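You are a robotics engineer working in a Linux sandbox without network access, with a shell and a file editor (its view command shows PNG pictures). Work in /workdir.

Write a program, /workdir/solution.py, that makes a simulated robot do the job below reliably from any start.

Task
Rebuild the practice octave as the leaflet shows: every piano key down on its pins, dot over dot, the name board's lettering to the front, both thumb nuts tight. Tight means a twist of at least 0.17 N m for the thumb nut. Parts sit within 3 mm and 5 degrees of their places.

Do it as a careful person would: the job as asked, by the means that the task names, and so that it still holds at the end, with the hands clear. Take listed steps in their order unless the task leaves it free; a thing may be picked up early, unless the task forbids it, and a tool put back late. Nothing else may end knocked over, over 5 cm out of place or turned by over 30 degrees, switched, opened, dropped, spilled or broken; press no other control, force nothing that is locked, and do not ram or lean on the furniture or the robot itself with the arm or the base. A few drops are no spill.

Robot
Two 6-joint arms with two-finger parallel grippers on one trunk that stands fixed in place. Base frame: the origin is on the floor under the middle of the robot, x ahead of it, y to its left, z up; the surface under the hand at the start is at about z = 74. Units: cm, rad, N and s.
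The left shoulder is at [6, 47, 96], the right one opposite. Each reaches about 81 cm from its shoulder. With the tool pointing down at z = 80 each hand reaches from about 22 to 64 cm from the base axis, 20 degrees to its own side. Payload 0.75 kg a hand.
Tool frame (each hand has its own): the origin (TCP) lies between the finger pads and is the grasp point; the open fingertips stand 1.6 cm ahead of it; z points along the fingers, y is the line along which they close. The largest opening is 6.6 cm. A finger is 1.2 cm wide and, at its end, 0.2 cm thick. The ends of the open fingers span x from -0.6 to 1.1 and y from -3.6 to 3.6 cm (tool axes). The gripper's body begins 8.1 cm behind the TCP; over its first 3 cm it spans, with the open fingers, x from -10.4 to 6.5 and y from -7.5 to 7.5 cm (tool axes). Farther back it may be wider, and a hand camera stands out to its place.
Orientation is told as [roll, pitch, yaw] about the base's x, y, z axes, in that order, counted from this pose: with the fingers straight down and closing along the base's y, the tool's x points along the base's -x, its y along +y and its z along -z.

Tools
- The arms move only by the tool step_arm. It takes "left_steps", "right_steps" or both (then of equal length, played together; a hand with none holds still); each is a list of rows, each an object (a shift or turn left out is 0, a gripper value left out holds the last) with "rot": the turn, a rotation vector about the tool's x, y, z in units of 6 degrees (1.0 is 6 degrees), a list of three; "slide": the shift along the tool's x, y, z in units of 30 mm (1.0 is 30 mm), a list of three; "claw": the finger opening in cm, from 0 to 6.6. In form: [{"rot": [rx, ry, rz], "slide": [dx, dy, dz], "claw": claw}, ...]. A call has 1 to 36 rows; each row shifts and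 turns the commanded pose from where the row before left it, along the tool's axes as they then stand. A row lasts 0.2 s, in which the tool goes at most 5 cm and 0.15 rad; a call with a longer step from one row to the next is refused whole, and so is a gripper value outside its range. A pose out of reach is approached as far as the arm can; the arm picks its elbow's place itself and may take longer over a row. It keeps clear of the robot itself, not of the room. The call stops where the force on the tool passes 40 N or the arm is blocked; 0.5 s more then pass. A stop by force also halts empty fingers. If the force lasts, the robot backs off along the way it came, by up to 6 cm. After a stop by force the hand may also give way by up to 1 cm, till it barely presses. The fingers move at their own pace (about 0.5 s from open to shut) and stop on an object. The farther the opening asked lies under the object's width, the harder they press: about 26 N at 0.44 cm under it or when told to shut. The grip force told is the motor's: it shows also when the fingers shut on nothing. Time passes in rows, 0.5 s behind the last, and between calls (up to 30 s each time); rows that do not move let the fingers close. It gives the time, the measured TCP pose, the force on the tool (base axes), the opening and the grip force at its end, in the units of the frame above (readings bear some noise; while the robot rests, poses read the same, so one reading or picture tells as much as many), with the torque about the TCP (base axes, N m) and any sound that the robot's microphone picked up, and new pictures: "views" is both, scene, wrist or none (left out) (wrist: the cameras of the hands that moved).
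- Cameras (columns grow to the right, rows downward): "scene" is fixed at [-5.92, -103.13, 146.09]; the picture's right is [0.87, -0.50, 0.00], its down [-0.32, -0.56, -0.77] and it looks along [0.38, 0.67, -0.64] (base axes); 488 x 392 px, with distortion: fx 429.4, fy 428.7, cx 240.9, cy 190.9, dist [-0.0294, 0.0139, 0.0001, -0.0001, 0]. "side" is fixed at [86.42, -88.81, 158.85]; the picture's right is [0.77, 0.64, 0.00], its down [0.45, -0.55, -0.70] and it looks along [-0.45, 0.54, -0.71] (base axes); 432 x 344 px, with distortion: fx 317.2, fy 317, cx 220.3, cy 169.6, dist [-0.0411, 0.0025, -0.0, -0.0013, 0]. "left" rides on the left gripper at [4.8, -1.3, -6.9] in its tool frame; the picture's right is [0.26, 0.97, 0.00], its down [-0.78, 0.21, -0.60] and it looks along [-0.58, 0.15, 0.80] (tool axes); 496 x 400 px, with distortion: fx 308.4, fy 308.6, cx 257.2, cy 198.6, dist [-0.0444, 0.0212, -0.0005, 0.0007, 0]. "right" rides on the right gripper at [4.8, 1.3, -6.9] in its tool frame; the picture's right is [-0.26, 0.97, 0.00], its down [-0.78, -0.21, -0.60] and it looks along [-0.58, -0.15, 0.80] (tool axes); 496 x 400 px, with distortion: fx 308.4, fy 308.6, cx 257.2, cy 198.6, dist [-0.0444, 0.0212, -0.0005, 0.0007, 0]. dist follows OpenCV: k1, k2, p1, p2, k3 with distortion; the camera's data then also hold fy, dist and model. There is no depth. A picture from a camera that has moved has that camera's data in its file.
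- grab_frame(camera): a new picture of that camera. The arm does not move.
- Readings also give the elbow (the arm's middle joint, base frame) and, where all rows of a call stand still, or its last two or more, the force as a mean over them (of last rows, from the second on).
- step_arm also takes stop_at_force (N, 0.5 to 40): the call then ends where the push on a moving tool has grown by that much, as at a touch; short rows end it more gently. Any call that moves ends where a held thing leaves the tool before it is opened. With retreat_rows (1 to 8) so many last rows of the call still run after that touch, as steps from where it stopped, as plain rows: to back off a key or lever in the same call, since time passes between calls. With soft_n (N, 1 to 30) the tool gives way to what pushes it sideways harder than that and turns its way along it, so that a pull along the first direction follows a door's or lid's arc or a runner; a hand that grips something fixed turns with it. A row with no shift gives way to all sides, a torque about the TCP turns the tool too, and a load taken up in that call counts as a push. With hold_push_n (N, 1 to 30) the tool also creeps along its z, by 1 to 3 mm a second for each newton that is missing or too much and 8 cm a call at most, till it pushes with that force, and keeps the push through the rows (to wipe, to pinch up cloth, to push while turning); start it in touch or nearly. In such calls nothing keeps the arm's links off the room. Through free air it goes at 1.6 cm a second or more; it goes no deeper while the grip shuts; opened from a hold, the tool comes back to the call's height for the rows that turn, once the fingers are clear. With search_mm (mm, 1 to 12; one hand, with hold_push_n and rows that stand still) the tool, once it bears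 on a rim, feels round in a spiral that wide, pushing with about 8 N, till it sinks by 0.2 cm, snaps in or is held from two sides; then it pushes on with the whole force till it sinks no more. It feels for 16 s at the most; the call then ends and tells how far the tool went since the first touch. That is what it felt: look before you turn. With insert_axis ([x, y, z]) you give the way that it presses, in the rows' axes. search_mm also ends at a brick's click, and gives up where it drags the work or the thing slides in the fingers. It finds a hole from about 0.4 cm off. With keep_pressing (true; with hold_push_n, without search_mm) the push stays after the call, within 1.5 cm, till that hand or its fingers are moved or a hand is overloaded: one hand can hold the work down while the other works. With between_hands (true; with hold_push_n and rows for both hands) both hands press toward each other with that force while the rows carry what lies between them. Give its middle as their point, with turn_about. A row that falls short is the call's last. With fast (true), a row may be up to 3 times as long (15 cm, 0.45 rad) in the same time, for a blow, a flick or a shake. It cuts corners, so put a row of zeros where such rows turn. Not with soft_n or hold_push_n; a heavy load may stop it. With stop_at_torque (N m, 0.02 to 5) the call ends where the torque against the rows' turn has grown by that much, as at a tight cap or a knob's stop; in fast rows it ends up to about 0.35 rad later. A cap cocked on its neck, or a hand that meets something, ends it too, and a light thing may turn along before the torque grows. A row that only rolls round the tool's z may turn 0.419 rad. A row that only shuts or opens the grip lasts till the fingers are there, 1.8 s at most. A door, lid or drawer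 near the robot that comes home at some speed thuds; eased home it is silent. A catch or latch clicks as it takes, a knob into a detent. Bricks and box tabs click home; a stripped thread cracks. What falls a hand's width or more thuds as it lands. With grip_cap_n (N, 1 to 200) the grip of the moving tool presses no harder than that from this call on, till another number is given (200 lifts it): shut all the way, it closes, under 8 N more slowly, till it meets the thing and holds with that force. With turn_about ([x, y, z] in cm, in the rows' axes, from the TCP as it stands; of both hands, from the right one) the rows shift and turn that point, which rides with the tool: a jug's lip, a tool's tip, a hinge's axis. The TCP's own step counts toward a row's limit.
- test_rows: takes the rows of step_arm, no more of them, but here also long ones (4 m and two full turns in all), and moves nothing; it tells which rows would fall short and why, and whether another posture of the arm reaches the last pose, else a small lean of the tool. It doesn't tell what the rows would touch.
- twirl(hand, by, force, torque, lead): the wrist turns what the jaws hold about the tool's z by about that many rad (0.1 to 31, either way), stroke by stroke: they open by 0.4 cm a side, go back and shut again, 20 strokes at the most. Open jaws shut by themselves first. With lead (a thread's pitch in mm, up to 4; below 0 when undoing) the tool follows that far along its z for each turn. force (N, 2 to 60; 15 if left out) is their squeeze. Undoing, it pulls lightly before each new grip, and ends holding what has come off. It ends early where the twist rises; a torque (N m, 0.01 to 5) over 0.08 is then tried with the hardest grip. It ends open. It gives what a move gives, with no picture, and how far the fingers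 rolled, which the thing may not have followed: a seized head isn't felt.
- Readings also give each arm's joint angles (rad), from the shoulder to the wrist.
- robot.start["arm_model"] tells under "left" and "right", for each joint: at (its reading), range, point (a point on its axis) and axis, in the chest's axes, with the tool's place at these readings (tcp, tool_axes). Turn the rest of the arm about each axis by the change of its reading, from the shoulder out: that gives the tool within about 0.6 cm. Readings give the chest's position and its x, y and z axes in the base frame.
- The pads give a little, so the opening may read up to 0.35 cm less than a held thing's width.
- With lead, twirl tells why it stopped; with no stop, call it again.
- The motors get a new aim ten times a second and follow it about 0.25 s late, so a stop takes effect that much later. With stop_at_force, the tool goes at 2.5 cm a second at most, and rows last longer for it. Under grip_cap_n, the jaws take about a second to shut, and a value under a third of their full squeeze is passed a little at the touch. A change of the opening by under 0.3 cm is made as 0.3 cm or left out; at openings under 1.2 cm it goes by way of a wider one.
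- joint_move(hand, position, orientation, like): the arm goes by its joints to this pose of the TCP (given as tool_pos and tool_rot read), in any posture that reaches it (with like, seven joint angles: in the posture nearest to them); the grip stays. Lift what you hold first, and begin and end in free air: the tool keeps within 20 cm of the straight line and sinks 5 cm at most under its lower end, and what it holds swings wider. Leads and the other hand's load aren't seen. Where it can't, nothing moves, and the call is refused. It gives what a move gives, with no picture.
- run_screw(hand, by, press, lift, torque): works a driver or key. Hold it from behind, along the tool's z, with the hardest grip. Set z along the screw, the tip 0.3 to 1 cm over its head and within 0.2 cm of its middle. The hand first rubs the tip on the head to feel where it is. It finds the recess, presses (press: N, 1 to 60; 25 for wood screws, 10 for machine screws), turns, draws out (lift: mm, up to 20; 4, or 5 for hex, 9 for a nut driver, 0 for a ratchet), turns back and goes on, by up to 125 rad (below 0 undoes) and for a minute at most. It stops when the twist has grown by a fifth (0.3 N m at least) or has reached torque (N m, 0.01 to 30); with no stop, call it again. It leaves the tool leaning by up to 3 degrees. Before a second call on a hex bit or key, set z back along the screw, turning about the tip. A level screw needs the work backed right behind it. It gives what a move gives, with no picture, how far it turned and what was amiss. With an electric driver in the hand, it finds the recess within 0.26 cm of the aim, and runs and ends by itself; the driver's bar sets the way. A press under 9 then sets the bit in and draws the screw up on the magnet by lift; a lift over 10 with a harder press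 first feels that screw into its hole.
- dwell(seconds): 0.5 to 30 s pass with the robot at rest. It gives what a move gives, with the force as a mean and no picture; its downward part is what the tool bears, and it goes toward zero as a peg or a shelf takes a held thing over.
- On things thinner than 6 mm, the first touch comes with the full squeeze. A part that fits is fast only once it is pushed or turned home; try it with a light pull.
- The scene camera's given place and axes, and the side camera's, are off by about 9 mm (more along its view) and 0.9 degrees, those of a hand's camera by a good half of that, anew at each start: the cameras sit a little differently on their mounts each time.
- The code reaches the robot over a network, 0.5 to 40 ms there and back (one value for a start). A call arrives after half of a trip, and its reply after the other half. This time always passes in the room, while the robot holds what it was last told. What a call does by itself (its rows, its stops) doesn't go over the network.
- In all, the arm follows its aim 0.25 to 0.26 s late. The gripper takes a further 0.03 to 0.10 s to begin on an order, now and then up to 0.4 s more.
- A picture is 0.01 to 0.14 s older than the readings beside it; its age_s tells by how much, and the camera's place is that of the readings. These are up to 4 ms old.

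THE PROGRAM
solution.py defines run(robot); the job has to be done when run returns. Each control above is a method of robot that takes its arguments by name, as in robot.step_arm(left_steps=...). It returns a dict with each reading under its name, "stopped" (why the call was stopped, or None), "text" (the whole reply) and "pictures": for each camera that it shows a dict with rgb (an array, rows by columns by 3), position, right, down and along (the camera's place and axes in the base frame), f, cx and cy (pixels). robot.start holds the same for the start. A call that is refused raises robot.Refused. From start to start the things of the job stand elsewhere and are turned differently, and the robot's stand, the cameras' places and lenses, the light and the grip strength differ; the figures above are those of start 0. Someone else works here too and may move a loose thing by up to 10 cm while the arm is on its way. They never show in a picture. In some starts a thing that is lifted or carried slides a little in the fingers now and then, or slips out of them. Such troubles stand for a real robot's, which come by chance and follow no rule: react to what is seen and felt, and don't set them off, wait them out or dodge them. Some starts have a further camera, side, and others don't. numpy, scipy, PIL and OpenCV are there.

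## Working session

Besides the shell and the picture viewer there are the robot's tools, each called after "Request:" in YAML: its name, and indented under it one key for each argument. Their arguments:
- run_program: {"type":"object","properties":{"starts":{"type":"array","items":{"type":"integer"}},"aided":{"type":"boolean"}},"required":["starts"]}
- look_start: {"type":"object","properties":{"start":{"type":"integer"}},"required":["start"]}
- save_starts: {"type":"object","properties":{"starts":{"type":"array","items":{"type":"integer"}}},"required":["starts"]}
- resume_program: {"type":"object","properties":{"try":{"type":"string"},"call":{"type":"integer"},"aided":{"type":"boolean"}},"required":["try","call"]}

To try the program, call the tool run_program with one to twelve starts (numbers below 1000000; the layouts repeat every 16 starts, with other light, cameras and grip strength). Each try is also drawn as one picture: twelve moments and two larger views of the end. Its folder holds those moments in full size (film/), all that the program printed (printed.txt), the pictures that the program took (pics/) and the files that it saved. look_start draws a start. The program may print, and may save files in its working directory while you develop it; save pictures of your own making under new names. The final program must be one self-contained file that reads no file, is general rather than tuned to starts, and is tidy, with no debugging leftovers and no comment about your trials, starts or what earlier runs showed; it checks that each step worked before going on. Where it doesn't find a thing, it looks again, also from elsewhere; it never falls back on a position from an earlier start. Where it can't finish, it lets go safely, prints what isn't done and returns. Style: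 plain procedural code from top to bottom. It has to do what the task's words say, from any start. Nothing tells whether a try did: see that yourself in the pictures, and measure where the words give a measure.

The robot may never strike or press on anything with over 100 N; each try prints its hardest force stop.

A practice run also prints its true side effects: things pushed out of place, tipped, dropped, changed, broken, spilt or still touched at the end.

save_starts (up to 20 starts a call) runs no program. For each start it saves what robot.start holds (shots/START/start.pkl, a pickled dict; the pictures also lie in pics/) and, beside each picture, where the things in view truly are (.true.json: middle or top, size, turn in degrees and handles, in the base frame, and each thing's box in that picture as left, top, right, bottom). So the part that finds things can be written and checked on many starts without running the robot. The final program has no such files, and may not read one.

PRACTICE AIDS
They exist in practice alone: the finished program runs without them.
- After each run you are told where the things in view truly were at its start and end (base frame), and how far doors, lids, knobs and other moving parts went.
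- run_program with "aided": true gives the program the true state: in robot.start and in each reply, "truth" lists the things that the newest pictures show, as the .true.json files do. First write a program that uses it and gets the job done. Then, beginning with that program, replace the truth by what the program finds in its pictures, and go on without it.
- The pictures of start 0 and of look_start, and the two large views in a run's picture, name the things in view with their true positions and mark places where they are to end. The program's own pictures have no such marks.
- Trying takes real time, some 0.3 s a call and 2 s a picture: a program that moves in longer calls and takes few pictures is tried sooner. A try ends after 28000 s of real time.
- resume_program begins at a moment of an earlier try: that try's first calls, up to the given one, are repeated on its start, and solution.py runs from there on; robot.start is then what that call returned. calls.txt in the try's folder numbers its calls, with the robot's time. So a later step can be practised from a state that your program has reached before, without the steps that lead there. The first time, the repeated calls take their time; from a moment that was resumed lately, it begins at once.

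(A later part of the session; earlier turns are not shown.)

```bash
cd /workdir && cat src/j_hold.py
```

```text
# ---------------------------------------------------------------- taking, carrying and setting down

TIP = 1.63  # of the fingers, ahead of the TCP
IN_HAND = np.array([0.25, 0.04, 0.15, 0.006, 0.025, 0.006])
BAR_IN_HAND = np.array([0.02, 0.04, 0.04, 0.006, 0.006, 0.006])  # the hand's camera sees little but its long edges
IN_THE_AIR = np.array([0.4, 0.5, 0.5, 0.03, 0.02, 0.02])
NUT_IN_HAND = np.array([0.12, 0.12, 0.15, 0.003, 0.003, 0.001])
NUT_LEAN = 0.66  # as far as a hand can lean either way over the table


def make_hold(part, side, along, yaw, pitch, roll):
    """tool is the tool's pose in the part's frame; at yaw 0 the hand's camera is on the side of the part's front.

    The hand comes from the part's top, turned by so many quarters about its length as side tells.
    Once the part is lifted, the pads turn it square: laid is the hold after that.
    """
    centre, breadth, top = section(part, along)
    width, height = (top, breadth) if side % 2 else (breadth, top)
    lowest = 0.3 + (width / 2 + 0.45) * abs(np.sin(roll))
    level = max(height - part.depth - 1.5 * abs(roll), lowest) + 0.4 * abs(np.sin(pitch))
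    middle = pose(centre, turn(X * side * np.pi / 2) @ turn(Z * yaw))
    tool, laid = (middle @ hand_pose((0, 0, level - height / 2), 0, pitch, angle) @ pose((-0.3 * (part.kind != "nut"), 0, -TIP))
                  for angle in (roll, 0))
    suits = along in part.grips and not (side or roll or (part.kind in KEYS and yaw))
    suits = suits and abs(pitch) <= (0 if part.kind == "nut" else 0.45)
    return Record(tool=tool, side=side, middle=middle, width=width, depth=height - level, pitch=pitch, roll=roll, suits=suits,
                  laid=Record(tool=laid, width=width), cost=0.15 * abs(along - part.grips[0]) + 2 * abs(pitch) + 8 * abs(roll))


@functools.lru_cache
def holds(part, side=0):
    """The ways to hold a part, the best first; some suit its fitting too."""
    yaws = np.arange(12) * np.pi / 6 if part.kind == "nut" else (0, np.pi)
    pitches = (0, -0.1, 0.15, -0.2, 0.3, -0.3, -0.45, 0.45, -0.6, -0.75, -0.9)
    rolls = (0,) if part.kind == "nut" else (0, 0.15, -0.15, 0.3, -0.3, 0.45, -0.45, 0.6, -0.6, 0.7, -0.7)
    found = (make_hold(part, side, *way) for way in itertools.product(part.grips + part.spare_grips, yaws, pitches, rolls))
    return sorted((hold for hold in found if hold.depth > 0.35 + hold.width / 2 * abs(np.sin(hold.roll))), key=lambda hold: hold.cost)


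def has_room(bench, arm, part, a, hold, play_room, rise, spare=0.15):
    """Whether the hand can come down on the part in the pose a and go up again; fitted keys give way to a finger."""
    tool = a @ hold.tool
    if spare_reach(arm, [tool, shifted(tool, Z * rise)]).min() < spare:
        return False
    points = apply(tool, hand_points(hold.width + play_room))
    body = points[-len(BODY_POINTS):]
    if body[:, 2].min() < TABLE + 1.2 or points[:, 2].min() < TABLE + 0.1:
        return False
    soft = [key for key in bench.parts if key.kind in KEYS and key.base and part.kind == "strip"]
    return (clearance(bench, points, [part, *soft]) > 0.1 and clearance(bench, body, [part]) > 0.9
            and clearance(bench, points - tool[:3, 2] * 2.5, [part]) > 0.1)


def strain(arm, tool):
    """The cost of a pose for which the arm is nearly stretched out, since it is unsteady there."""
    return 0.9 * max(2.2 - spare_reach(arm, tool)[0], 0)


def fitting_ways(bench, part, spare=0.15):
    """The arms and holds with which the part can be put in its place; place is on the frame."""
    places = [part.place @ flat_pose(0, 0, 0, yaw) for yaw in (0, np.pi)[:1 + (part.kind in ("strip", "rail"))]]
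    lowest = Z * (part.drop + 0.5 * (part.kind == "strip"))
    for hold, arm, place in itertools.product([hold for hold in holds(part) if hold.suits], bench.arms, places):
        a = shifted(bench.frame.pose @ place, lowest)
        if has_room(bench, arm, part, a, hold, 0.4, part.entry, spare):
            cost = hold.cost + abs(hold.pitch) + 2 * strain(arm, a @ hold.tool)
            yield Record(arm=arm, hold=hold, cost=cost, place=place, relay=None)


def free_spots(bench, part, passing, breadth):
    """Poses where the part could be set down, and what each costs: on the table or, in passing, on the shelf."""
    free_cells = bench.worktop.copy()
    for thing in bench.things:
        a = thing.last_seen if thing.pose is None else thing.pose
        if a is not None and thing is not part:
            rows, columns = cells_at(footprint(thing.form, a, 4.0 * (thing.pose is None))[:, 0])
            cv2.fillConvexPoly(free_cells, np.c_[columns, rows].astype(np.int32), 0)
    room = cv2.distanceTransform(free_cells, cv2.DIST_L2, 5) * CELL
    yaws = np.arange(12) * np.pi / 6
    spots = np.array([flat_pose(x, y, TABLE, yaw) for x in range(24, 57, 3) for y in range(-75, 58, 3) for yaw in yaws])
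    spine = spots[:, None, :2, 3] + spots[:, None, :2, 0] * np.linspace(part.form.low[0], part.form.high[0], 11)[:, None]
    free = room[cells_at(spine)].min(1).clip(0, 8) - breadth / 2
    shelf = [flat_pose(SHELF_EDGE - 5 - abs(np.cos(yaw)) * part.form.high[0], 0, SHELF, yaw) for yaw in yaws[[2, 3, 4, 8, 9, 10]]]
    shelf = [a for a in shelf if clearance(bench, apply(a, part_points(part)), [part, bench.platform]) > 2 and passing]
    shelf_cost = 0.3 if part.kind in KEYS else 4.0
    return np.reshape([*spots[free > 1.3], *shelf], (-1, 4, 4)), np.r_[0.1 + 1.8 / free[free > 1.3] ** 2, [shelf_cost] * len(shelf)]


def relay_plan(bench, part, picks, passing):
    """The cheapest way to set the part down so that it can be taken anew for its fitting."""
    fits = sorted(fitting_ways(bench, part), key=lambda way: way.cost)[:10]
    spots, costs = free_spots(bench, part, passing, part.width)
    if not len(spots):
        return None
    distances = [np.linalg.norm(spots[:, :2, 3] - a[:2, 3], axis=1) for a in (part.pose, bench.frame.pose @ part.place)]
    costs = costs + 0.005 * sum(distances) + 0.05 * (1 - spots[:, :2, 0] @ part.pose[:2, 0])
    reached = {way: spare_reach(way.arm, shifted(spots @ way.hold.laid.tool, Z * 3)) > 1.5 for way in picks + fits}
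    options = [(pick.cost + fit.cost + costs[n], n, pick, fit) for pick in picks for fit in fits
               for n in np.flatnonzero(reached[pick] & reached[fit])]
    tested = {}
    for cost, n, pick, fit in sorted(options, key=lambda option: option[0]):
        for way in (pick, fit):
            if (way, n) not in tested:
                tested[way, n] = has_room(bench, way.arm, part, spots[n], way.hold.laid, 1.2, 3)
        if tested[pick, n] and tested[fit, n]:
            return Record(arm=pick.arm, hold=pick.hold, cost=cost + 1.0, place=None, relay=spots[n])
    return None


def picking_ways(bench, part, side, play_room):
    """Some arms and holds with which the part can be taken by that side."""
    picks = []
    for arm, hold in itertools.product(bench.arms, holds(part, side)):
        if (sum(pick.arm is arm and pick.hold.pitch == hold.pitch for pick in picks) < 2
                and has_room(bench, arm, part, part.pose, hold, play_room, 1)):
            picks.append(Record(arm=arm, hold=hold, cost=hold.cost + strain(arm, part.pose @ hold.tool), place=None, relay=None))
    return picks


def turning_hold(nut, lie, lean, yaw):
    """A hold across the disc of a fallen nut. The hand leans toward the nut's top, and will lean back to set it down."""
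    middle = pose(Z * (0.96 if lie < 1.5 else 0.7), turn(X * (lie * np.pi / 2 - lean)) @ turn(Z * yaw))
    return Record(tool=middle @ pose(matrix=DOWN) @ pose((-0.3, 0, 0.4 - TIP)), side=max(lie - (lean + NUT_LEAN) / (np.pi / 2), 0),
                  middle=middle, width=nut.width, depth=1.5, pitch=lean, roll=0, cost=0)


def turning_plan(bench, nut):
    """The arm and hold with which a fallen nut can be turned farthest toward upright."""
    level, lie = nut_lie(nut.pose)
    spins, plans = np.arange(12 if lie > 1.85 else 1) * np.pi / 6, []
    for arm, spin, lean, yaw in itertools.product(bench.arms, spins, (NUT_LEAN, 0.55, 0.4, 0.2, 0, -0.3), (np.pi / 2, -np.pi / 2)):
        a, hold = level @ flat_pose(0, 0, 0, spin), turning_hold(nut, lie, lean, yaw)
        if has_room(bench, arm, nut, a, hold, 0.9, 1):
            cost = 5 * hold.side + abs(lean) + 3 * np.exp(-spare_reach(arm, a @ hold.tool)[0] / 4)
            plans.append(Record(arm=arm, hold=hold, cost=cost, place=None, relay=None, pose=a))
    plan = min(plans, key=lambda plan: plan.cost, default=None)
    nut.pose = plan.pose if plan else nut.pose
    return plan


def make_plan(bench, part, relay_only=False):
    """The cheapest arm and hold to take the part with, and where to bring it: to its place or first to a relay."""
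    if part.kind == "nut" and part.pose[2, 2] < 0.95:
        return turning_plan(bench, part)
    fits = sorted(fitting_ways(bench, part), key=lambda way: way.cost)
    if not fits:
        raise Setback(f"the hands cannot get at the place of the {part.name}")
    for side, play_room in itertools.product(sides_up(part), (0.9, 0.45)):
        plans = [Record(**{**vars(fit), "cost": fit.cost + strain(fit.arm, part.pose @ fit.hold.tool)}) for fit in fits[:40]
                 if not (side or relay_only) and has_room(bench, fit.arm, part, part.pose, fit.hold, play_room, 1)]
        if not any(plan.cost < 1.3 for plan in plans):
            picks = picking_ways(bench, part, side, play_room)
            plans += picks if side else filter(None, [relay_plan(bench, part, picks, not relay_only)])
        if plans:
            return min(plans, key=lambda plan: plan.cost)
    return None


def sight(bench, arm, part):
    """Makes sure that a loose part and those round it lie where they are thought to."""
    spreads = {thing: freedom(thing, 0.15, 0.01) for thing in near(bench, part, 12) if thing in loose_parts(bench)}
    spreads[part] = freedom(part, 0.4, 0.03)
    before = {thing: thing.pose for thing in spreads}
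    matches = look(bench, arm, spreads, CAMERA_SPREAD * (0.4 if part.kind in BARS else 1))
    note("sight", part.name, arm.side, matches[part].overall, matches[part].share, matches[part].count, gap(before[part], part.pose), bench.shot.slack)
    for thing in reversed(spreads):
        if absent(matches[thing]) or (thing is part and not matches[part].good):
            thing.pose = before[thing]
            if not thing.unmoved:
                lose(thing)
                raise Setback(f"the {thing.name} is not where it was")


def sight_offered(bench, arm, part, shots):
    """Measures where the other hand truly holds the part out, from a new shot and the earlier ones."""
    giver, probe = part.holder, Record(**{**vars(part), "holder": None})
    others = [thing for thing in bench.things if thing is not part]
    shots.append(snap(bench, arm))
    match = refine(shots, [probe, *others], {probe: IN_THE_AIR}, WIDE[1:], slack=None)[probe]
    note("offered", match.overall, match.share, match.count, gap(part.pose, probe.pose))
    if match.overall < 0.18:
        raise Setback(f"the {part.name} is not where the other hand should hold it")
    giver.trim = probe.pose @ inverse(part.pose) @ giver.trim
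    read_arms(bench, bench.reply)


def close_on(bench, arm, part, hold, opening):
    """Goes down on the part from just above it and shuts the fingers."""
    tool = part.pose @ hold.tool
    arrive(bench, arm, tool, 0.16, pace=0.3)
    set_fingers(bench, arm, 0)
    note("gripped", arm.opening, gap(tool, arm.pose))
    if not hold.width - 0.45 < arm.opening < hold.width + 0.3 + abs(hold.roll):
        set_fingers(bench, arm, opening)
        if not part.holder:
            lose(part)
        raise Setback(f"the grip missed the {part.name}")


def grasp(bench, arm, part, hold, opening):
    """Goes down on the part from just above it and takes it into the hand."""
    close_on(bench, arm, part, hold, opening)
    grip = inverse(arm.pose) @ part.pose
    arm.held, arm.hold, part.holder, part.grip = part, hold, arm, squared(grip, hold)
    part.base, part.done, part.askew, part.unmoved, part.match = None, False, False, False, 0.0
    return grip


def take(bench, arm, part, hold):
    """Looks at the part from close by, grips it and lifts it a little."""
    make_way(bench, arm)
    travel(bench, arm, drawn_in(arm, part.pose @ hold.tool @ pose(-Z * 7)), claw=6.6)
    sight(bench, arm, part)
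    extras = [extra for extra in (2.4 * bool(hold.roll), 1.6, 1.2) if has_room(bench, arm, part, part.pose, hold, extra + 0.4, 0)]
    opening = hold.width + max([0.8, *extras])
    arrive(bench, arm, drawn_in(arm, part.pose @ hold.tool @ pose(-Z * (hold.depth + 0.9 + 2 * abs(hold.roll))), 0.1), 0.2, claw=opening)
    sight(bench, arm, part)
    grip = grasp(bench, arm, part, hold, opening)
    lift(bench, arm)
    guesses = [squared(grip, hold, share) for share in (0.5, 0.0) if not flat_in_hand(arm)]
    inspect(bench, arm, guesses + [slid(part.grip, 0, pitch) for pitch in (0.13, -0.13, 0.26, -0.26)])


def take_over(bench, arm, part, hold):
    """Takes the part that the other hand holds out, after looking at it from aside and from close by."""
    giver, shots = part.holder, []
    aside = 4 * np.sign(giver.pose[:3, 2] @ (part.pose @ hold.tool)[:3, 1])
    travel(bench, arm, part.pose @ hold.tool @ pose((0, aside, -7)), claw=6.6)
    sight_offered(bench, arm, part, shots)
    for back, opening in ((6, 6.6), (hold.depth + 1.2, hold.width + 2)):
        arrive(bench, arm, part.pose @ hold.tool @ pose(-Z * back), 0.2, claw=opening)
        sight_offered(bench, arm, part, shots)
    grasp(bench, arm, part, hold, opening)
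    giver.held = None
    set_fingers(bench, giver, giver.opening + 1.6)
    back_off(bench, giver)
    inspect(bench, arm)


def back_off(bench, arm):
    move(bench, arm, drawn_in(arm, arm.pose @ pose(-Z * 5)), pace=0.6)


def flat_in_hand(arm):
    """Whether the opening tells that the pads lie flat on the part."""
    return arm.opening < arm.hold.width + 0.05


def lift(bench, arm):
    """Raises what the hand has gripped; what lies under the shelf's edge is first drawn out along its length."""
    part, steps = arm.held, [Z * 1.5, Z * 5]
    under = SHELF_EDGE + 1.2 - footprint(part.form, part.pose)[:, 0, 0].min()
    if under > 0 and part.pose[2, 3] < SHELF - 1:
        along = part.pose[:3, 0] * [1, 1, 0]
        out = under * (along / along[0] if abs(along[0]) > 0.6 else X)
        rise = Z * np.clip(SHELF_UNDERSIDE - 0.8 - top_of(part), 0.1, 0.7)
        steps = [rise, rise + out, Z * 5 + out]
    move(bench, arm, *(drawn_in(arm, shifted(arm.pose, step), 0.1 + step[2] / 16) for step in steps), pace=0.5)


def slid(grip, along, pitch):
    """The pose of a part in the hand after it has slid and turned between the pads."""
    return pose((along, 0, 1), turn(Y * pitch)) @ pose(-Z) @ grip


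def squared(grip, hold, share=1.0):
    """The pose of a part in the hand once the pads have turned its sides flat against them, or by a share of that."""
    across = (grip @ hold.middle)[:3, 1]
    axis = np.cross(across, Y * np.sign(across[1]))
    grip = pose(Z * TIP, turn(share * axis * np.arcsin(norm(axis)) / max(norm(axis), 1e-9))) @ pose(-Z * TIP) @ grip
    return shifted(grip, -Y * share * (grip @ hold.middle)[1, 3])


def best_grip(bench, shot, part, spread, groups, enough):
    """Fits a held part to a shot from one grip after another, group by group, till it matches well enough."""
    tried = []
    for group in groups:
        for part.grip in group:
            part.pose = part.holder.pose @ part.grip
            matches = refine([shot], bench.things, {part: spread}, MEDIUM)
            match = matches[part]
            score = match.overall * (1 if match.good else 0.6) if shot.arm is part.holder else (match.overall + match.share) / 2
            tried.append((score * (0.8 if tried else 1), part.grip, shot.slack, matches))
        if max(item[0] for item in tried) > enough:
            break
    score, part.grip, shot.slack, matches = max(tried, key=lambda item: item[0])
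    trim_by(bench, shot)
    if part.grip is not tried[0][1] or len(tried) > 9: note("GUESSES", len(tried), tried[0][0], score)
    note("inspect" if shot.arm is part.holder else "helper", matches[part].overall, matches[part].share, matches[part].count, matches[bench.frame].overall, matches[bench.frame].count, untwist(inverse(groups[0][0]) @ part.grip), bench.shot.slack)
    return score, matches


def inspect(bench, arm, guesses=()):
    """Measures how the part lies in the hand, starting from how it lay, from these guesses and, if need be, from others."""
    part, shot = arm.held, snap(bench, arm)
    before = squared(part.grip, arm.hold, 0.5 * flat_in_hand(arm))
    spread = NUT_IN_HAND if part.kind == "nut" else BAR_IN_HAND if part.kind in BARS else IN_HAND
    slides = (0,) if part.kind in BARS else (0, 0.8, -0.8, 1.6, -1.6)
    others = [slid(before, along, pitch) for along in slides for pitch in (0, 0.15, -0.15, 0.3, -0.3)][1:]
    part.match, matches = best_grip(bench, shot, part, spread, ([before, *guesses], others), max(0.22, 0.68 * part.match))
    return matches


def let_go(bench, arm, extra):
    part = arm.held
    arm.held = part.holder = None
    set_fingers(bench, arm, arm.opening + extra)


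def set_down(bench, arm, plan=None):
    """Sets what the hand holds down where it can be taken well, or else on the nearest spot that is free."""
    part, side = arm.held, arm.hold.side
    rest = resting(part, side)
    lowest = apply(rest @ inverse(part.grip), hand_points(arm.opening + 1.2))[:, 2].min()
    hold = Record(tool=inverse(rest) @ shifted(rest @ inverse(part.grip), Z * np.clip(0.15 - lowest, 0, 1)), width=arm.opening)
    if not (plan or side):
        plan = relay_plan(bench, part, [Record(arm=arm, hold=Record(laid=hold), cost=0)], True)
    spots, costs = free_spots(bench, part, not side, arm.opening)
    costs += 0.01 * np.linalg.norm(spots[:, :2, 3] - part.pose[:2, 3], axis=1) + 0.1 * (1 - spots[:, :2, 0] @ part.pose[:2, 0])
    spots = [*([plan.relay] if plan else []), *spots[np.argsort(costs)] @ rest]
    spot = next((spot for spot in spots if has_room(bench, arm, part, spot, hold, 1.2, 3, 1.0)), None)
    if spot is None:
        raise Setback(f"there is no room for the {part.name}")
    make_way(bench, arm)
    travel(bench, arm, shifted(spot, Z * 3) @ inverse(part.grip))
    inspect(bench, arm)
    for height in (1.5, 0.7, 0.0):
        if bearing(bench, arm) < TOUCH:
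            move(bench, arm, shifted(spot, Z * height) @ inverse(part.grip), pace=0.2, free=height > 0)
    note("set down", gap(spot, part.pose), bearing(bench, arm))
    let_go(bench, arm, 1.2)
    if side:
        lose(part)
    else:
        part.pose = flat_pose(*part.pose[:2, 3], spot[2, 3], yaw_of(part.pose))
    back_off(bench, arm)


def meeting(giver, taker):
    """A pose in mid-air for the part that one hand holds, and a hold in which the other can take it by the next side."""
    own, options = inverse(giver.held.grip), []
    for side in (1, 3) if giver.hold.side == 2 else (0,):
        for hold in holds(giver.held, side):
            tips, bodies = (apply(hold.tool, point)[0] - apply(own, point)[0] for point in (Z * TIP, -Z * 9.5))
            if hold.roll or abs(hold.pitch) > 0.35 or abs(tips) < 3.5 or bodies * np.sign(tips) < 6.4:
                continue
            up = -own[:3, 2] - hold.tool[:3, 2]
            level = pose(matrix=turn(X * np.arctan2(up[1], up[2]))) @ pose(-(own[:3, 3] + hold.tool[:3, 3]) / 2)
            poses = np.array([flat_pose(40, 0, 95, yaw) @ level for yaw in np.arange(24) * np.pi / 12])
            tools = ((giver, poses @ own), (taker, poses @ hold.tool), (taker, poses @ hold.tool @ pose(-Z * 7)))
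            ease = np.min([np.minimum(spare_reach(arm, a), -20 * arm.sign * a[:, 1, 2]) for arm, a in tools], axis=0)
            options += [(hold.cost - 0.1 * ease[n], poses[n], hold) for n in np.flatnonzero(ease > 4)]
    if not options:
        raise Setback(f"the hands cannot turn the {giver.held.name} over")
    return min(options, key=lambda option: option[0])[1:]


def set_upright(bench, part):
    """Passes a part that lay on its side or its back from hand to hand till it is upright, and sets it down."""
    while part.holder.hold.side and part.kind != "nut":
        giver, taker = part.holder, other_arm(bench, part.holder)
        a, hold = meeting(giver, taker)
        note("meeting", giver.side, yaw_of(a), hold.side, hold.tool[0, 3], hold.pitch)
        make_way(bench, giver)
        travel(bench, giver, a @ inverse(part.grip))
        inspect(bench, giver)
        take_over(bench, taker, part, hold)
    set_down(bench, part.holder)
    if part.kind in BARS:
        lose(part)


def hook_pose(arm, behind, away):
    """The tool's pose with the fingertips behind a flat part's far face, leaning no more than the reach requires."""
    hooks = [hand_pose(np.r_[behind[:2], TABLE + 0.6] + away * (1.0 + 1.8 * lean), np.arctan2(away[1], away[0]), -lean)
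             @ pose((-0.3, 0, -TIP)) for lean in np.arange(0.1, 0.85, 0.1)]
    return max(hooks, key=lambda hook: min(spare_reach(arm, [hook, shifted(hook, Z * 2.5)]).min(), 2))


def draw_near(bench, part):
    """Hooks the open fingers behind a flat part that lies too far off, and draws it toward the robot."""
    arm, middle = nearest_arm(bench, part.pose[:3, 3]), apply(part.pose, (part.form.low + part.form.high) / 2)
    away = turn(Z * yaw_of(part.pose)) @ Y
    away *= np.sign(away @ (middle - arm.shoulder))
    behind = middle + away * part.width / 2
    hook = hook_pose(arm, behind, away)
    hand = apply(hook, hand_points(6.6))
    moving = np.vstack([apply(part.pose, part_points(part)), hand])
    pull = next((pull for pull in range(1, 13) if clearance(bench, moving - away * (pull + 1.8), [part]) < 0.6), 13)
    note("draw near", part.name, arm.side, pull, spare_reach(arm, hook), clearance(bench, hand))
    if top_of(part) > TABLE + 1.6 or pull < 2 or spare_reach(arm, hook)[0] < 0 or clearance(bench, hand, [part]) < 0.2:
        raise Setback(f"the hands cannot get at the {part.name}")
    make_way(bench, arm)
    travel(bench, arm, drawn_in(arm, shifted(hook, Z * 5 - away * 3)), claw=6.6)
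    sight(bench, arm, part)
    arrive(bench, arm, shifted(hook, Z * 2.5), 0.3)
    arrive(bench, arm, hook, 0.2, pace=0.3)
    end = hook_pose(arm, behind - away * (pull + 0.8), away)
    move(bench, arm, end, pace=0.2, free=False)
    move(bench, arm, drawn_in(arm, shifted(end, away * 0.7), 0.1), drawn_in(arm, shifted(end, Z * 4 + away * 0.7), 1.5), pace=0.4)
    part.pose = shifted(part.pose, -away * pull)
    lose(part)


def in_the_way(bench, shift):
    """The loose parts that the frame would come too near if it were shifted."""
    outline = footprint(bench.frame.form, shifted(bench.frame.pose, shift), 1.2)
    return [part for part in loose_parts(bench) if cv2.intersectConvexConvex(outline, footprint(part.form, part.pose))[0] > 0]


def within_reach(bench, shift, spare):
    """Whether the hands could get at all open places, with so much reach to spare, if the frame were shifted about so."""
    before = bench.frame.pose
    for error in (-0.4, 0.4) if shift.any() else (0,):
        place_frame(bench, shifted(before, shift + X * error))
        reached = all(next(fitting_ways(bench, part, spare), None) for part in reversed(bench.parts) if not part.base)
        place_frame(bench, before)
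        if not reached:
            return False
    return True


def frame_shift(bench):
    """The least shift of the frame with which the hands can get at its places well; it stays near where it stood."""
    back = (bench.home - bench.frame.pose)[:3, 3] * [1, 1, 0]
    shifts = [back + (x, y, 0) for x in np.arange(-3.5, 3.6, 0.5) for y in np.arange(-3, 3.1) if np.hypot(x, y) < 3.7]
    shifts = sorted((shift for shift in shifts if norm(shift) > 0.8), key=lambda shift: norm(shift) + len(in_the_way(bench, shift)))
    for spare in (2.2, 1.5, 0.9, 0.5):
        if within_reach(bench, np.zeros(3), max(spare - 0.8, 0.3)):
            break
        for shift in shifts:
            if within_reach(bench, shift, spare):
                return shift
    return np.zeros(3)


def clear_way(bench, shift):
    """Lays the parts elsewhere that the frame would run into."""
    before = bench.frame.pose
    for part in in_the_way(bench, shift):
        place_frame(bench, shifted(before, shift))
        plan = make_plan(bench, part, True)
        place_frame(bench, before)
        if plan:
            take(bench, plan.arm, part, plan.hold)
            set_down(bench, plan.arm, plan)


def shift_frame(bench, shift):
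    """Takes the frame by the rail in its middle and draws it along the table."""
    handle = make_part("frame", "handle", bar_solids(18.6, 0.9, KEY_BED - BOARD, "board"))
    handle.pose = bench.frame.pose @ flat_pose(BALANCE_X, 0, BOARD, np.pi / 2)
    ways = ((arm, hold) for hold in holds(handle) for arm in bench.arms if not hold.roll
            and has_room(bench, arm, handle, handle.pose, hold, 1.5, 3, 1.5)
            and spare_reach(arm, shifted(handle.pose, shift) @ hold.tool)[0] > 1.5)
    arm, hold = next(ways, (None, None))
    note("frame shift", shift, arm and arm.side, arm and hold.pitch)
    if arm is None:
        raise Setback("the hands cannot get at the frame")
    make_way(bench, arm)
    travel(bench, arm, drawn_in(arm, handle.pose @ hold.tool @ pose(-Z * 4)), claw=2.4)
    check_frame(bench, look(bench, arm, {})[bench.frame])
    arrive(bench, arm, handle.pose @ hold.tool @ pose(-Z * 1.5), 0.2)
    close_on(bench, arm, handle, hold, 2.4)
    gripped = arm.pose
    move(bench, arm, shifted(gripped, shift), pace=0.1, free=False)
    short = (shift - (arm.pose - gripped)[:3, 3]) * [1, 1, 0]
    if 0.2 < norm(short) < 1.5:
        move(bench, arm, shifted(gripped, shift + short), pace=0.1, free=False)
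    note("dragged", short, gap(gripped, arm.pose), bench.reply[arm.side + "_contact_force"])
    place_frame(bench, shifted(bench.frame.pose, (arm.pose - gripped)[:3, 3] * [1, 1, 0]))
    move(bench, arm, arm.pose, free=False)
    set_fingers(bench, arm, 2.4)
    back_off(bench, arm)
    seek_frame(bench)
```

```bash
cd /workdir && cat src/k_fit.py
```

```text
# ---------------------------------------------------------------- fitting the parts

LENGTHWISE = np.array([0.5, 0.03, 0.1, 0.004, 0.02, 0.006])
ON_PINS = np.array([0.1, 0.1, 0.5, 0.02, 0.04, 0.01])
ON_STUD = np.array([0.03, 0.03, 0.4, 0.01, 0.01, 1e-3])
PROBES = ((0, 0), (0, 0), (0.1, 0), (-0.1, 0), (0, 0.12), (0, -0.12), (0.2, 0), (-0.2, 0))
THREAD_PITCH, THREAD_START = 0.1, 0.63
STROKE, TIGHT = 2.3, 0.29  # rad each way; N m as read, the wrist's friction included


def sidestep(bench, part):
    """A shift that keeps the part off its neighbours till it is down by its pins."""
    y = part.place[1, 3]
    shifts = {"cheek": (-0.8, 0.05 * y, 0), "strip": (-0.8, 0, 0), "white": (0, -0.04 * y, 0), "wide": (0, -0.04 * y, 0)}
    return bench.frame.pose[:3, :3] @ shifts.get(part.kind, (0, 0, 0))


def call_helper(bench, arm, part):
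    """Brings the free hand's camera to where it sees an end of the long part that the arm holds over its place."""
    helper = other_arm(bench, arm)
    point = apply(bench.frame.pose, part.place[:3, 3] + (0, helper.sign * 8, part.entry))
    a = viewpoint(bench, helper, point, -helper.sign * 0.5, distance=20, slant=0.7)
    if a is None:
        return None
    travel(bench, helper, a, claw=6.6)
    return helper


def measure(bench, arm, helper=None):
    """Measures the held part against the frame, and makes sure that neither has shifted much."""
    part, hold = arm.held, arm.hold
    check_frame(bench, inspect(bench, arm)[bench.frame])
    if helper:
        others = [part.grip @ pose(X * along) for along in (1, -1, 2, -2) if gap(bench.frame.pose @ part.place, part.pose)[2] > part.entry - 0.5]
        best_grip(bench, snap(bench, helper), part, LENGTHWISE, ([part.grip], others), 0.25)
    slip = untwist(part.grip @ hold.tool)
    if norm(slip[3:]) > 0.2 or norm(slip[:3]) > 2:
        note("slip", slip)
        raise Setback(f"the {part.name} has slid in the hand")


def lower(bench, arm, seat):
    """Lowers the held part toward the pose seat while it bears on nothing; a key's head swings clear of its neighbour's."""
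    part = arm.held
    pin = pose(apply(seat, (BALANCE_X - part.place[0, 3], part.tail, 0)))
    swung = pin @ flat_pose(0, 0, 0, part.swing) @ inverse(pin) @ seat
    for height in (*[part.entry - 1] * (part.entry - 1 > part.drop), part.drop, part.drop - 0.2):
        if bearing(bench, arm) < TOUCH and gap(seat, part.pose)[2] > part.drop + part.leeway / 2:
            move(bench, arm, shifted(swung, Z * height) @ inverse(part.grip), pace=0.12, free=False)
            note("down", gap(seat, part.pose), bench.reply[arm.side + "_contact_force"])
    if part.swing:
        move(bench, arm, shifted(seat, Z * gap(seat, part.pose)[2]) @ inverse(part.grip), free=False)
        note("swung", gap(seat, part.pose), bench.reply[arm.side + "_contact_force"])


def work_in(bench, arm, seat):
    """Lowers the name board on a zigzag: one end finds its slot while the other rests on its post, and then that one."""
    part = arm.held
    for top, bottom, along in ((part.entry, 2.1, -0.4), (2.1, 0.9, 0.3), (0.9, 0.5, 0.3), (0.9, 0.5, -0.3)):
        if gap(seat, part.pose)[2] > 1.0:
            zigzag = [seat @ pose((along, 0.3 * (-1) ** n, height)) for n, height in enumerate(np.arange(top, bottom, -0.12))]
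            stations = [a @ inverse(part.grip) for a in (*zigzag, seat @ pose((along / 2, 0, bottom)))]
            move(bench, arm, *stations, pace=0.05, free=False)
            note("zigzag", gap(seat, part.pose), bench.reply[arm.side + "_contact_force"])
    if gap(seat, part.pose)[2] < 1.1:
        move(bench, arm, seat @ inverse(part.grip), pace=0.1, free=False)


def fit(bench, arm, place):
    """Threads the part that the arm holds onto its pins or into its slots."""
    def over(height, aside=0):
        return shifted(bench.frame.pose @ place, Z * height + aside) @ inverse(part.grip)

    part = arm.held
    aside = sidestep(bench, part)
    travel(bench, arm, drawn_in(arm, over(part.clear + 0.4, aside)))
    helper = call_helper(bench, arm, part) if part.kind in BARS else None
    measure(bench, arm, helper)
    if part.clear > part.entry + 1:
        arrive(bench, arm, drawn_in(arm, over(part.clear, aside)), 0.25)
        arrive(bench, arm, drawn_in(arm, over(part.entry + 0.1, aside), 0.1), 0.25, pace=0.5)
        measure(bench, arm)
    for probe in PROBES:
        aside = np.r_[probe, 0]
        arrive(bench, arm, over(part.entry, aside), 0.12, pace=0.5)
        measure(bench, arm, helper)
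        if max(np.abs(gap(over(part.entry, aside) @ part.grip, part.pose)) * [1, 1, 0.4, 12, 12, 12]) > 0.1:
            arrive(bench, arm, over(part.entry, aside), 0.1)
        note("hover", gap(bench.frame.pose @ place, part.pose), bearing(bench, arm))
        (work_in if part.kind == "name" else lower)(bench, arm, over(0, aside) @ part.grip)
        if part.kind != "strip":  # there the fingers press keys down, which would mislead the cameras
            measure(bench, arm, helper)
        error = gap(bench.frame.pose @ place, part.pose)
        note("threaded", error, bench.reply[arm.side + "_contact_force"])
        if error[2] < part.drop + part.leeway and norm(error[:2]) < 0.4 and norm(error[3:5]) < 0.04:
            return
        move(bench, arm, shifted(arm.pose, Z * (part.entry - error[2] + part.form.high[0] * norm(error[3:5]))), pace=0.3)
        measure(bench, arm, helper)
    raise Setback(f"the {part.name} does not go in")


def withdraw(bench, arm):
    move(bench, arm, drawn_in(arm, shifted(arm.pose, Z * 6)), pace=0.5)


def nut_grip(bench, arm, nut, height, angle):
    """The tool's pose on a nut that stands so far above its seat, with the wrist's last joint at this angle."""
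    a = shifted(bench.frame.pose @ nut.place, Z * height) @ holds(nut)[0].tool
    return a @ twist(np.r_[0, 0, 0, Z * (angle - joints_for(arm, a)[0, 5])])


def turn_tight(bench, arm):
    """Turns a nut that has met its seat on in small steps while the pads stay on it; tells whether the twist got large enough."""
    twists = [0]
    while len(twists) < 9 and arm.opening > arm.held.width - 0.4 and arm.joints[5] < 2.85:
        play(bench, arm, rows_to(arm, [arm.aim @ twist(np.r_[0, 0, 0, Z * 0.04])]) + [{}])
        twists.append(bench.reply[arm.side + "_moment"][2])
        note("tight", twists[-1], arm.opening)
        if np.mean(sorted(twists)[-2:]) >= TIGHT:
            return True
    return False


def stroke(bench, arm, nut, height):
    """Turns the nut in the hand as far as the wrist goes and lets it go; tells whether it came tight.

    A nut that may not have taken its thread yet is pressed on the stud, and let go only when it is down on it.
    """
    def off_thread():
        return loose and gap(bench.frame.pose @ nut.place, nut.pose)[2] > THREAD_START + 0.12

    loose = height > THREAD_START - 0.08
    end = nut_grip(bench, arm, nut, height - (0.4 if loose else THREAD_PITCH * STROKE / np.pi), STROKE)
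    ended = move(bench, arm, end, pace=0.5 if height < 0.15 else 1.25, free=False, stop_at_torque=0.12)
    note("turned", arm.joints[5], gap(bench.frame.pose @ nut.place, nut.pose)[:3], bench.reply[arm.side + "_contact_force"], bench.reply[arm.side + "_moment"])
    for deeper in (0.1, 0.3):
        if off_thread():
            move(bench, arm, shifted(end, -Z * deeper), pace=0.12, free=False)
            note("pressed", gap(bench.frame.pose @ nut.place, nut.pose)[:3])
    if off_thread():
        nut.base = None
        raise Setback("the thumb nut does not go down on its stud")
    tight = not ended and height < 0.22 and turn_tight(bench, arm)
    let_go(bench, arm, 1.4)
    return tight


def nut_height(bench, arm, nut, height):
    """With the open fingers round the nut, looks how far it stands above its seat."""
    for angle in (-STROKE, 0, STROKE):
        arrive(bench, arm, nut_grip(bench, arm, nut, height, angle), 0.4, pace=1.25)
        nut.pose = shifted(bench.frame.pose @ nut.place, Z * height)
        matches = look(bench, arm, {nut: ON_STUD})
        error = gap(bench.frame.pose @ nut.place, nut.pose)
        note("nut", error, matches[nut].overall, matches[nut].share, matches[nut].count, matches[bench.frame].overall, bench.shot.slack)
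        check_frame(bench, matches[bench.frame])
        if matches[nut].overall > 0.24 and norm(error[:2]) < 0.25:
            return error[2]
    lose(nut)
    raise Setback("the thumb nut is not on its stud")


def tighten(bench, nut):
    """Runs a nut that is on its stud down stroke by stroke, and turns it tight."""
    arm, height = max(bench.arms, key=lambda arm: spare_reach(arm, nut_grip(bench, arm, nut, 0, 0))[0]), 0.5
    if norm(arm.pose[:3, 3] - nut.pose[:3, 3]) > 3:
        make_way(bench, arm)
        travel(bench, arm, drawn_in(arm, nut_grip(bench, arm, nut, 4, -STROKE)), claw=nut.width + 1.4)
        check_frame(bench, look(bench, arm, {})[bench.frame])
    for _ in range(18):
        height = nut_height(bench, arm, nut, height)
        if height < -0.25:
            nut.pose, nut.base = bench.frame.pose @ nut.place @ turned_over(nut, X * np.pi), None
            raise Setback("the thumb nut sits upside down on its stud")
        arrive(bench, arm, nut_grip(bench, arm, nut, height, -STROKE), 0.1, pace=1.25)
        set_fingers(bench, arm, 0)
        arm.held, arm.hold, nut.holder, nut.grip = nut, holds(nut)[0], arm, inverse(arm.pose) @ nut.pose
        if stroke(bench, arm, nut, height):
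            return withdraw(bench, arm)
    raise Setback("the thumb nut does not get tight")


def ends_off(bench, part):
    """How far the part's two ends lie off their places."""
    ends = np.outer((part.form.low[0], part.form.high[0]), X)
    return apply(inverse(bench.frame.pose @ part.place) @ part.pose, ends) - ends


def standing(bench, part):
    """Looks at a part's place from aslant; gives how far the part stands above it, or None where it is not there."""
    frame = bench.frame
    point = apply(frame.pose, part.place[:3, 3] + Z * 1.5 - X * 7 * (part.kind in KEYS))
    arm = min(bench.arms, key=lambda arm: norm(point - arm.shoulder) + 0.4 * norm(point - arm.pose[:3, 3]))
    for yaw, slant in ((0.0, 0.7), (-0.5, 0.5), (0.5, 0.3)):
        part.pose, part.base = frame.pose @ part.place, frame
        shots = view(bench, arm, point, yaw, distance=19, slant=slant)
        if not shots:
            continue
        check_frame(bench, refine(shots, bench.things, {frame: lying(frame.pose, 0.3, 0.02)}, MEDIUM)[frame])
        match = refine(shots, bench.things, {part: ON_PINS}, MEDIUM)[part]
        ends = ends_off(bench, part)
        note("checked", match.overall, match.share, match.count, gap(frame.pose @ part.place, part.pose), ends[:, 2], untwist(frame.pose), shots[0].slack)
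        if match.overall > 0.24 and np.abs(ends[:, 1]).max() < 0.4:
            if part.kind == "name" and lettered_side(shots, bench.things, part) == -1:
                part.pose, part.base = part.pose @ flat_pose(0, 0, 0, np.pi), None
                raise Setback("the name board's lettering faces the back")
            return ends[:, 2].max()
    return None


def secure(bench, part):
    """Makes sure that a part that was put on the frame is all the way down, and a nut tight."""
    if part.kind == "nut":
        tighten(bench, part)
    height = standing(bench, part)
    if height is None:
        lose(part)
        raise Setback(f"the {part.name} is not in its place")
    if height > 0.28:
        part.base, part.askew = part.base if part.kind == "nut" else None, True
        raise Setback(f"the {part.name} is not all the way down")
    part.pose, part.done = bench.frame.pose @ part.place, True


def bring(bench, part):
    """Takes a loose part one stage on: within reach, upright, to a relay or into its place."""
    if any(other.base and other.pose[2, 3] > part.pose[2, 3] + 1 for other in near(bench, part, 0)):
        raise Setback(f"the {part.name} lies under fitted parts")
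    plan = make_plan(bench, part)
    if plan is None:
        return draw_near(bench, part)
    note("==", part.name, plan.arm.side, plan.cost, plan.hold.pitch, plan.hold.roll, plan.relay is not None)
    try:
        take(bench, plan.arm, part, plan.hold)
    except Setback:
        plan.hold.cost += 0.4  # so that another hold is tried next
        raise
    if plan.relay is not None:
        return set_down(bench, plan.arm, plan)
    if plan.place is None:
        return set_upright(bench, part)
    fit(bench, plan.arm, plan.place)
    part.base = bench.frame
    if part.kind == "nut":
        stroke(bench, plan.arm, part, THREAD_START)
    else:
        let_go(bench, plan.arm, 0.4)
        withdraw(bench, plan.arm)


# ---------------------------------------------------------------- the job

def advance(bench, part):
    """Does what is next to be done with a part; tells whether it is finished."""
    part.sought = False
    seek_all(bench)
    if part.pose is None:
        raise Setback(f"the {part.name} is not in sight")
    if part.base is None:
        bring(bench, part)
    if part.base:
        secure(bench, part)
    return part.done


def bring_frame_near(bench):
    """Shifts the frame a little if some of its places lie badly for the hands; tells whether it stands well."""
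    shift = frame_shift(bench)
    if shift.any():
        clear_way(bench, shift)
        shift_frame(bench, shift)
    return not shift.any()


def free_hands(bench):
    """Lifts the hands off the work, finds the frame again if it is in doubt and lays down what is held."""
    for arm in bench.arms:
        if arm.held and arm.held.base:
            let_go(bench, arm, 1.4)
        if arm.pose[2, 3] < 88:
            withdraw(bench, arm)
    if bench.doubt is not None:
        seek_frame(bench)
    for arm in bench.arms:
        if arm.held:
            set_down(bench, arm)
    bench.upset = False


def persist(bench, tries, step, *arguments):
    """Repeats a step till it tells that it is finished, and frees the hands after each setback."""
    for _ in range(tries):
        checkpoint(bench)
        try:
            if bench.upset:
                free_hands(bench)
            if step(bench, *arguments):
                return True
        except Setback as setback:
            note("SETBACK", setback)
            print(f"Setback: {setback}.")
            bench.upset = True
    return False


def review(bench):
    """Looks the whole octave over with both hands; what does not look right counts as not done."""
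    frame, shots = bench.frame, []
    for arm, (x, yaw) in itertools.product(bench.arms, ((3, 0.0), (15, -0.7))):
        shots += view(bench, arm, apply(frame.pose, (x, 5 * arm.sign, 4)), yaw * arm.sign, distance=22, slant=0.6)
    check_frame(bench, refine(shots, bench.things, {frame: lying(frame.pose, 0.3, 0.02)}, MEDIUM)[frame])
    for part in bench.parts:
        match = refine(shots, bench.things, {part: ON_PINS}, MEDIUM[1:], slack=None)[part]
        note("review", part.name, match.overall, match.count, ends_off(bench, part).ravel())
        part.done = not absent(match) and ends_off(bench, part)[:, 1:].max() < 0.3
        part.pose = frame.pose @ part.place
    return True


def assemble(bench):
    """Fits the parts that are not done, in the leaflet's order; stops at the first that will not go."""
    return all(part.done or persist(bench, 12, advance, part) for part in bench.parts)


def park(bench):
    for arm in bench.arms:
        make_way(bench, arm)
    return True


def put_down(bench):
    """Lowers what a hand still holds till it rests on whatever is under it, and lets it go."""
    for arm in bench.arms:
        if arm.held:
            drop = apply(arm.held.pose, part_points(arm.held))[:, 2].min() - TABLE
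            move(bench, arm, shifted(arm.pose, -Z * drop), pace=0.15, free=False, stop_at_force=10)
            let_go(bench, arm, 1.2)
            withdraw(bench, arm)
    return True


def run(robot):
    bench = set_up(robot)
    if persist(bench, 3, survey):
        persist(bench, 2, complete_survey)
        persist(bench, 3, bring_frame_near)
        if assemble(bench) and persist(bench, 2, review):
            assemble(bench)
    if not persist(bench, 3, park):
        bench.upset = False
        persist(bench, 1, put_down)
    left = [part.name for part in bench.parts if not part.done]
    print(f"Not done: {', '.join(left)}." if left else "The octave is rebuilt and both thumb nuts are tight.")
```

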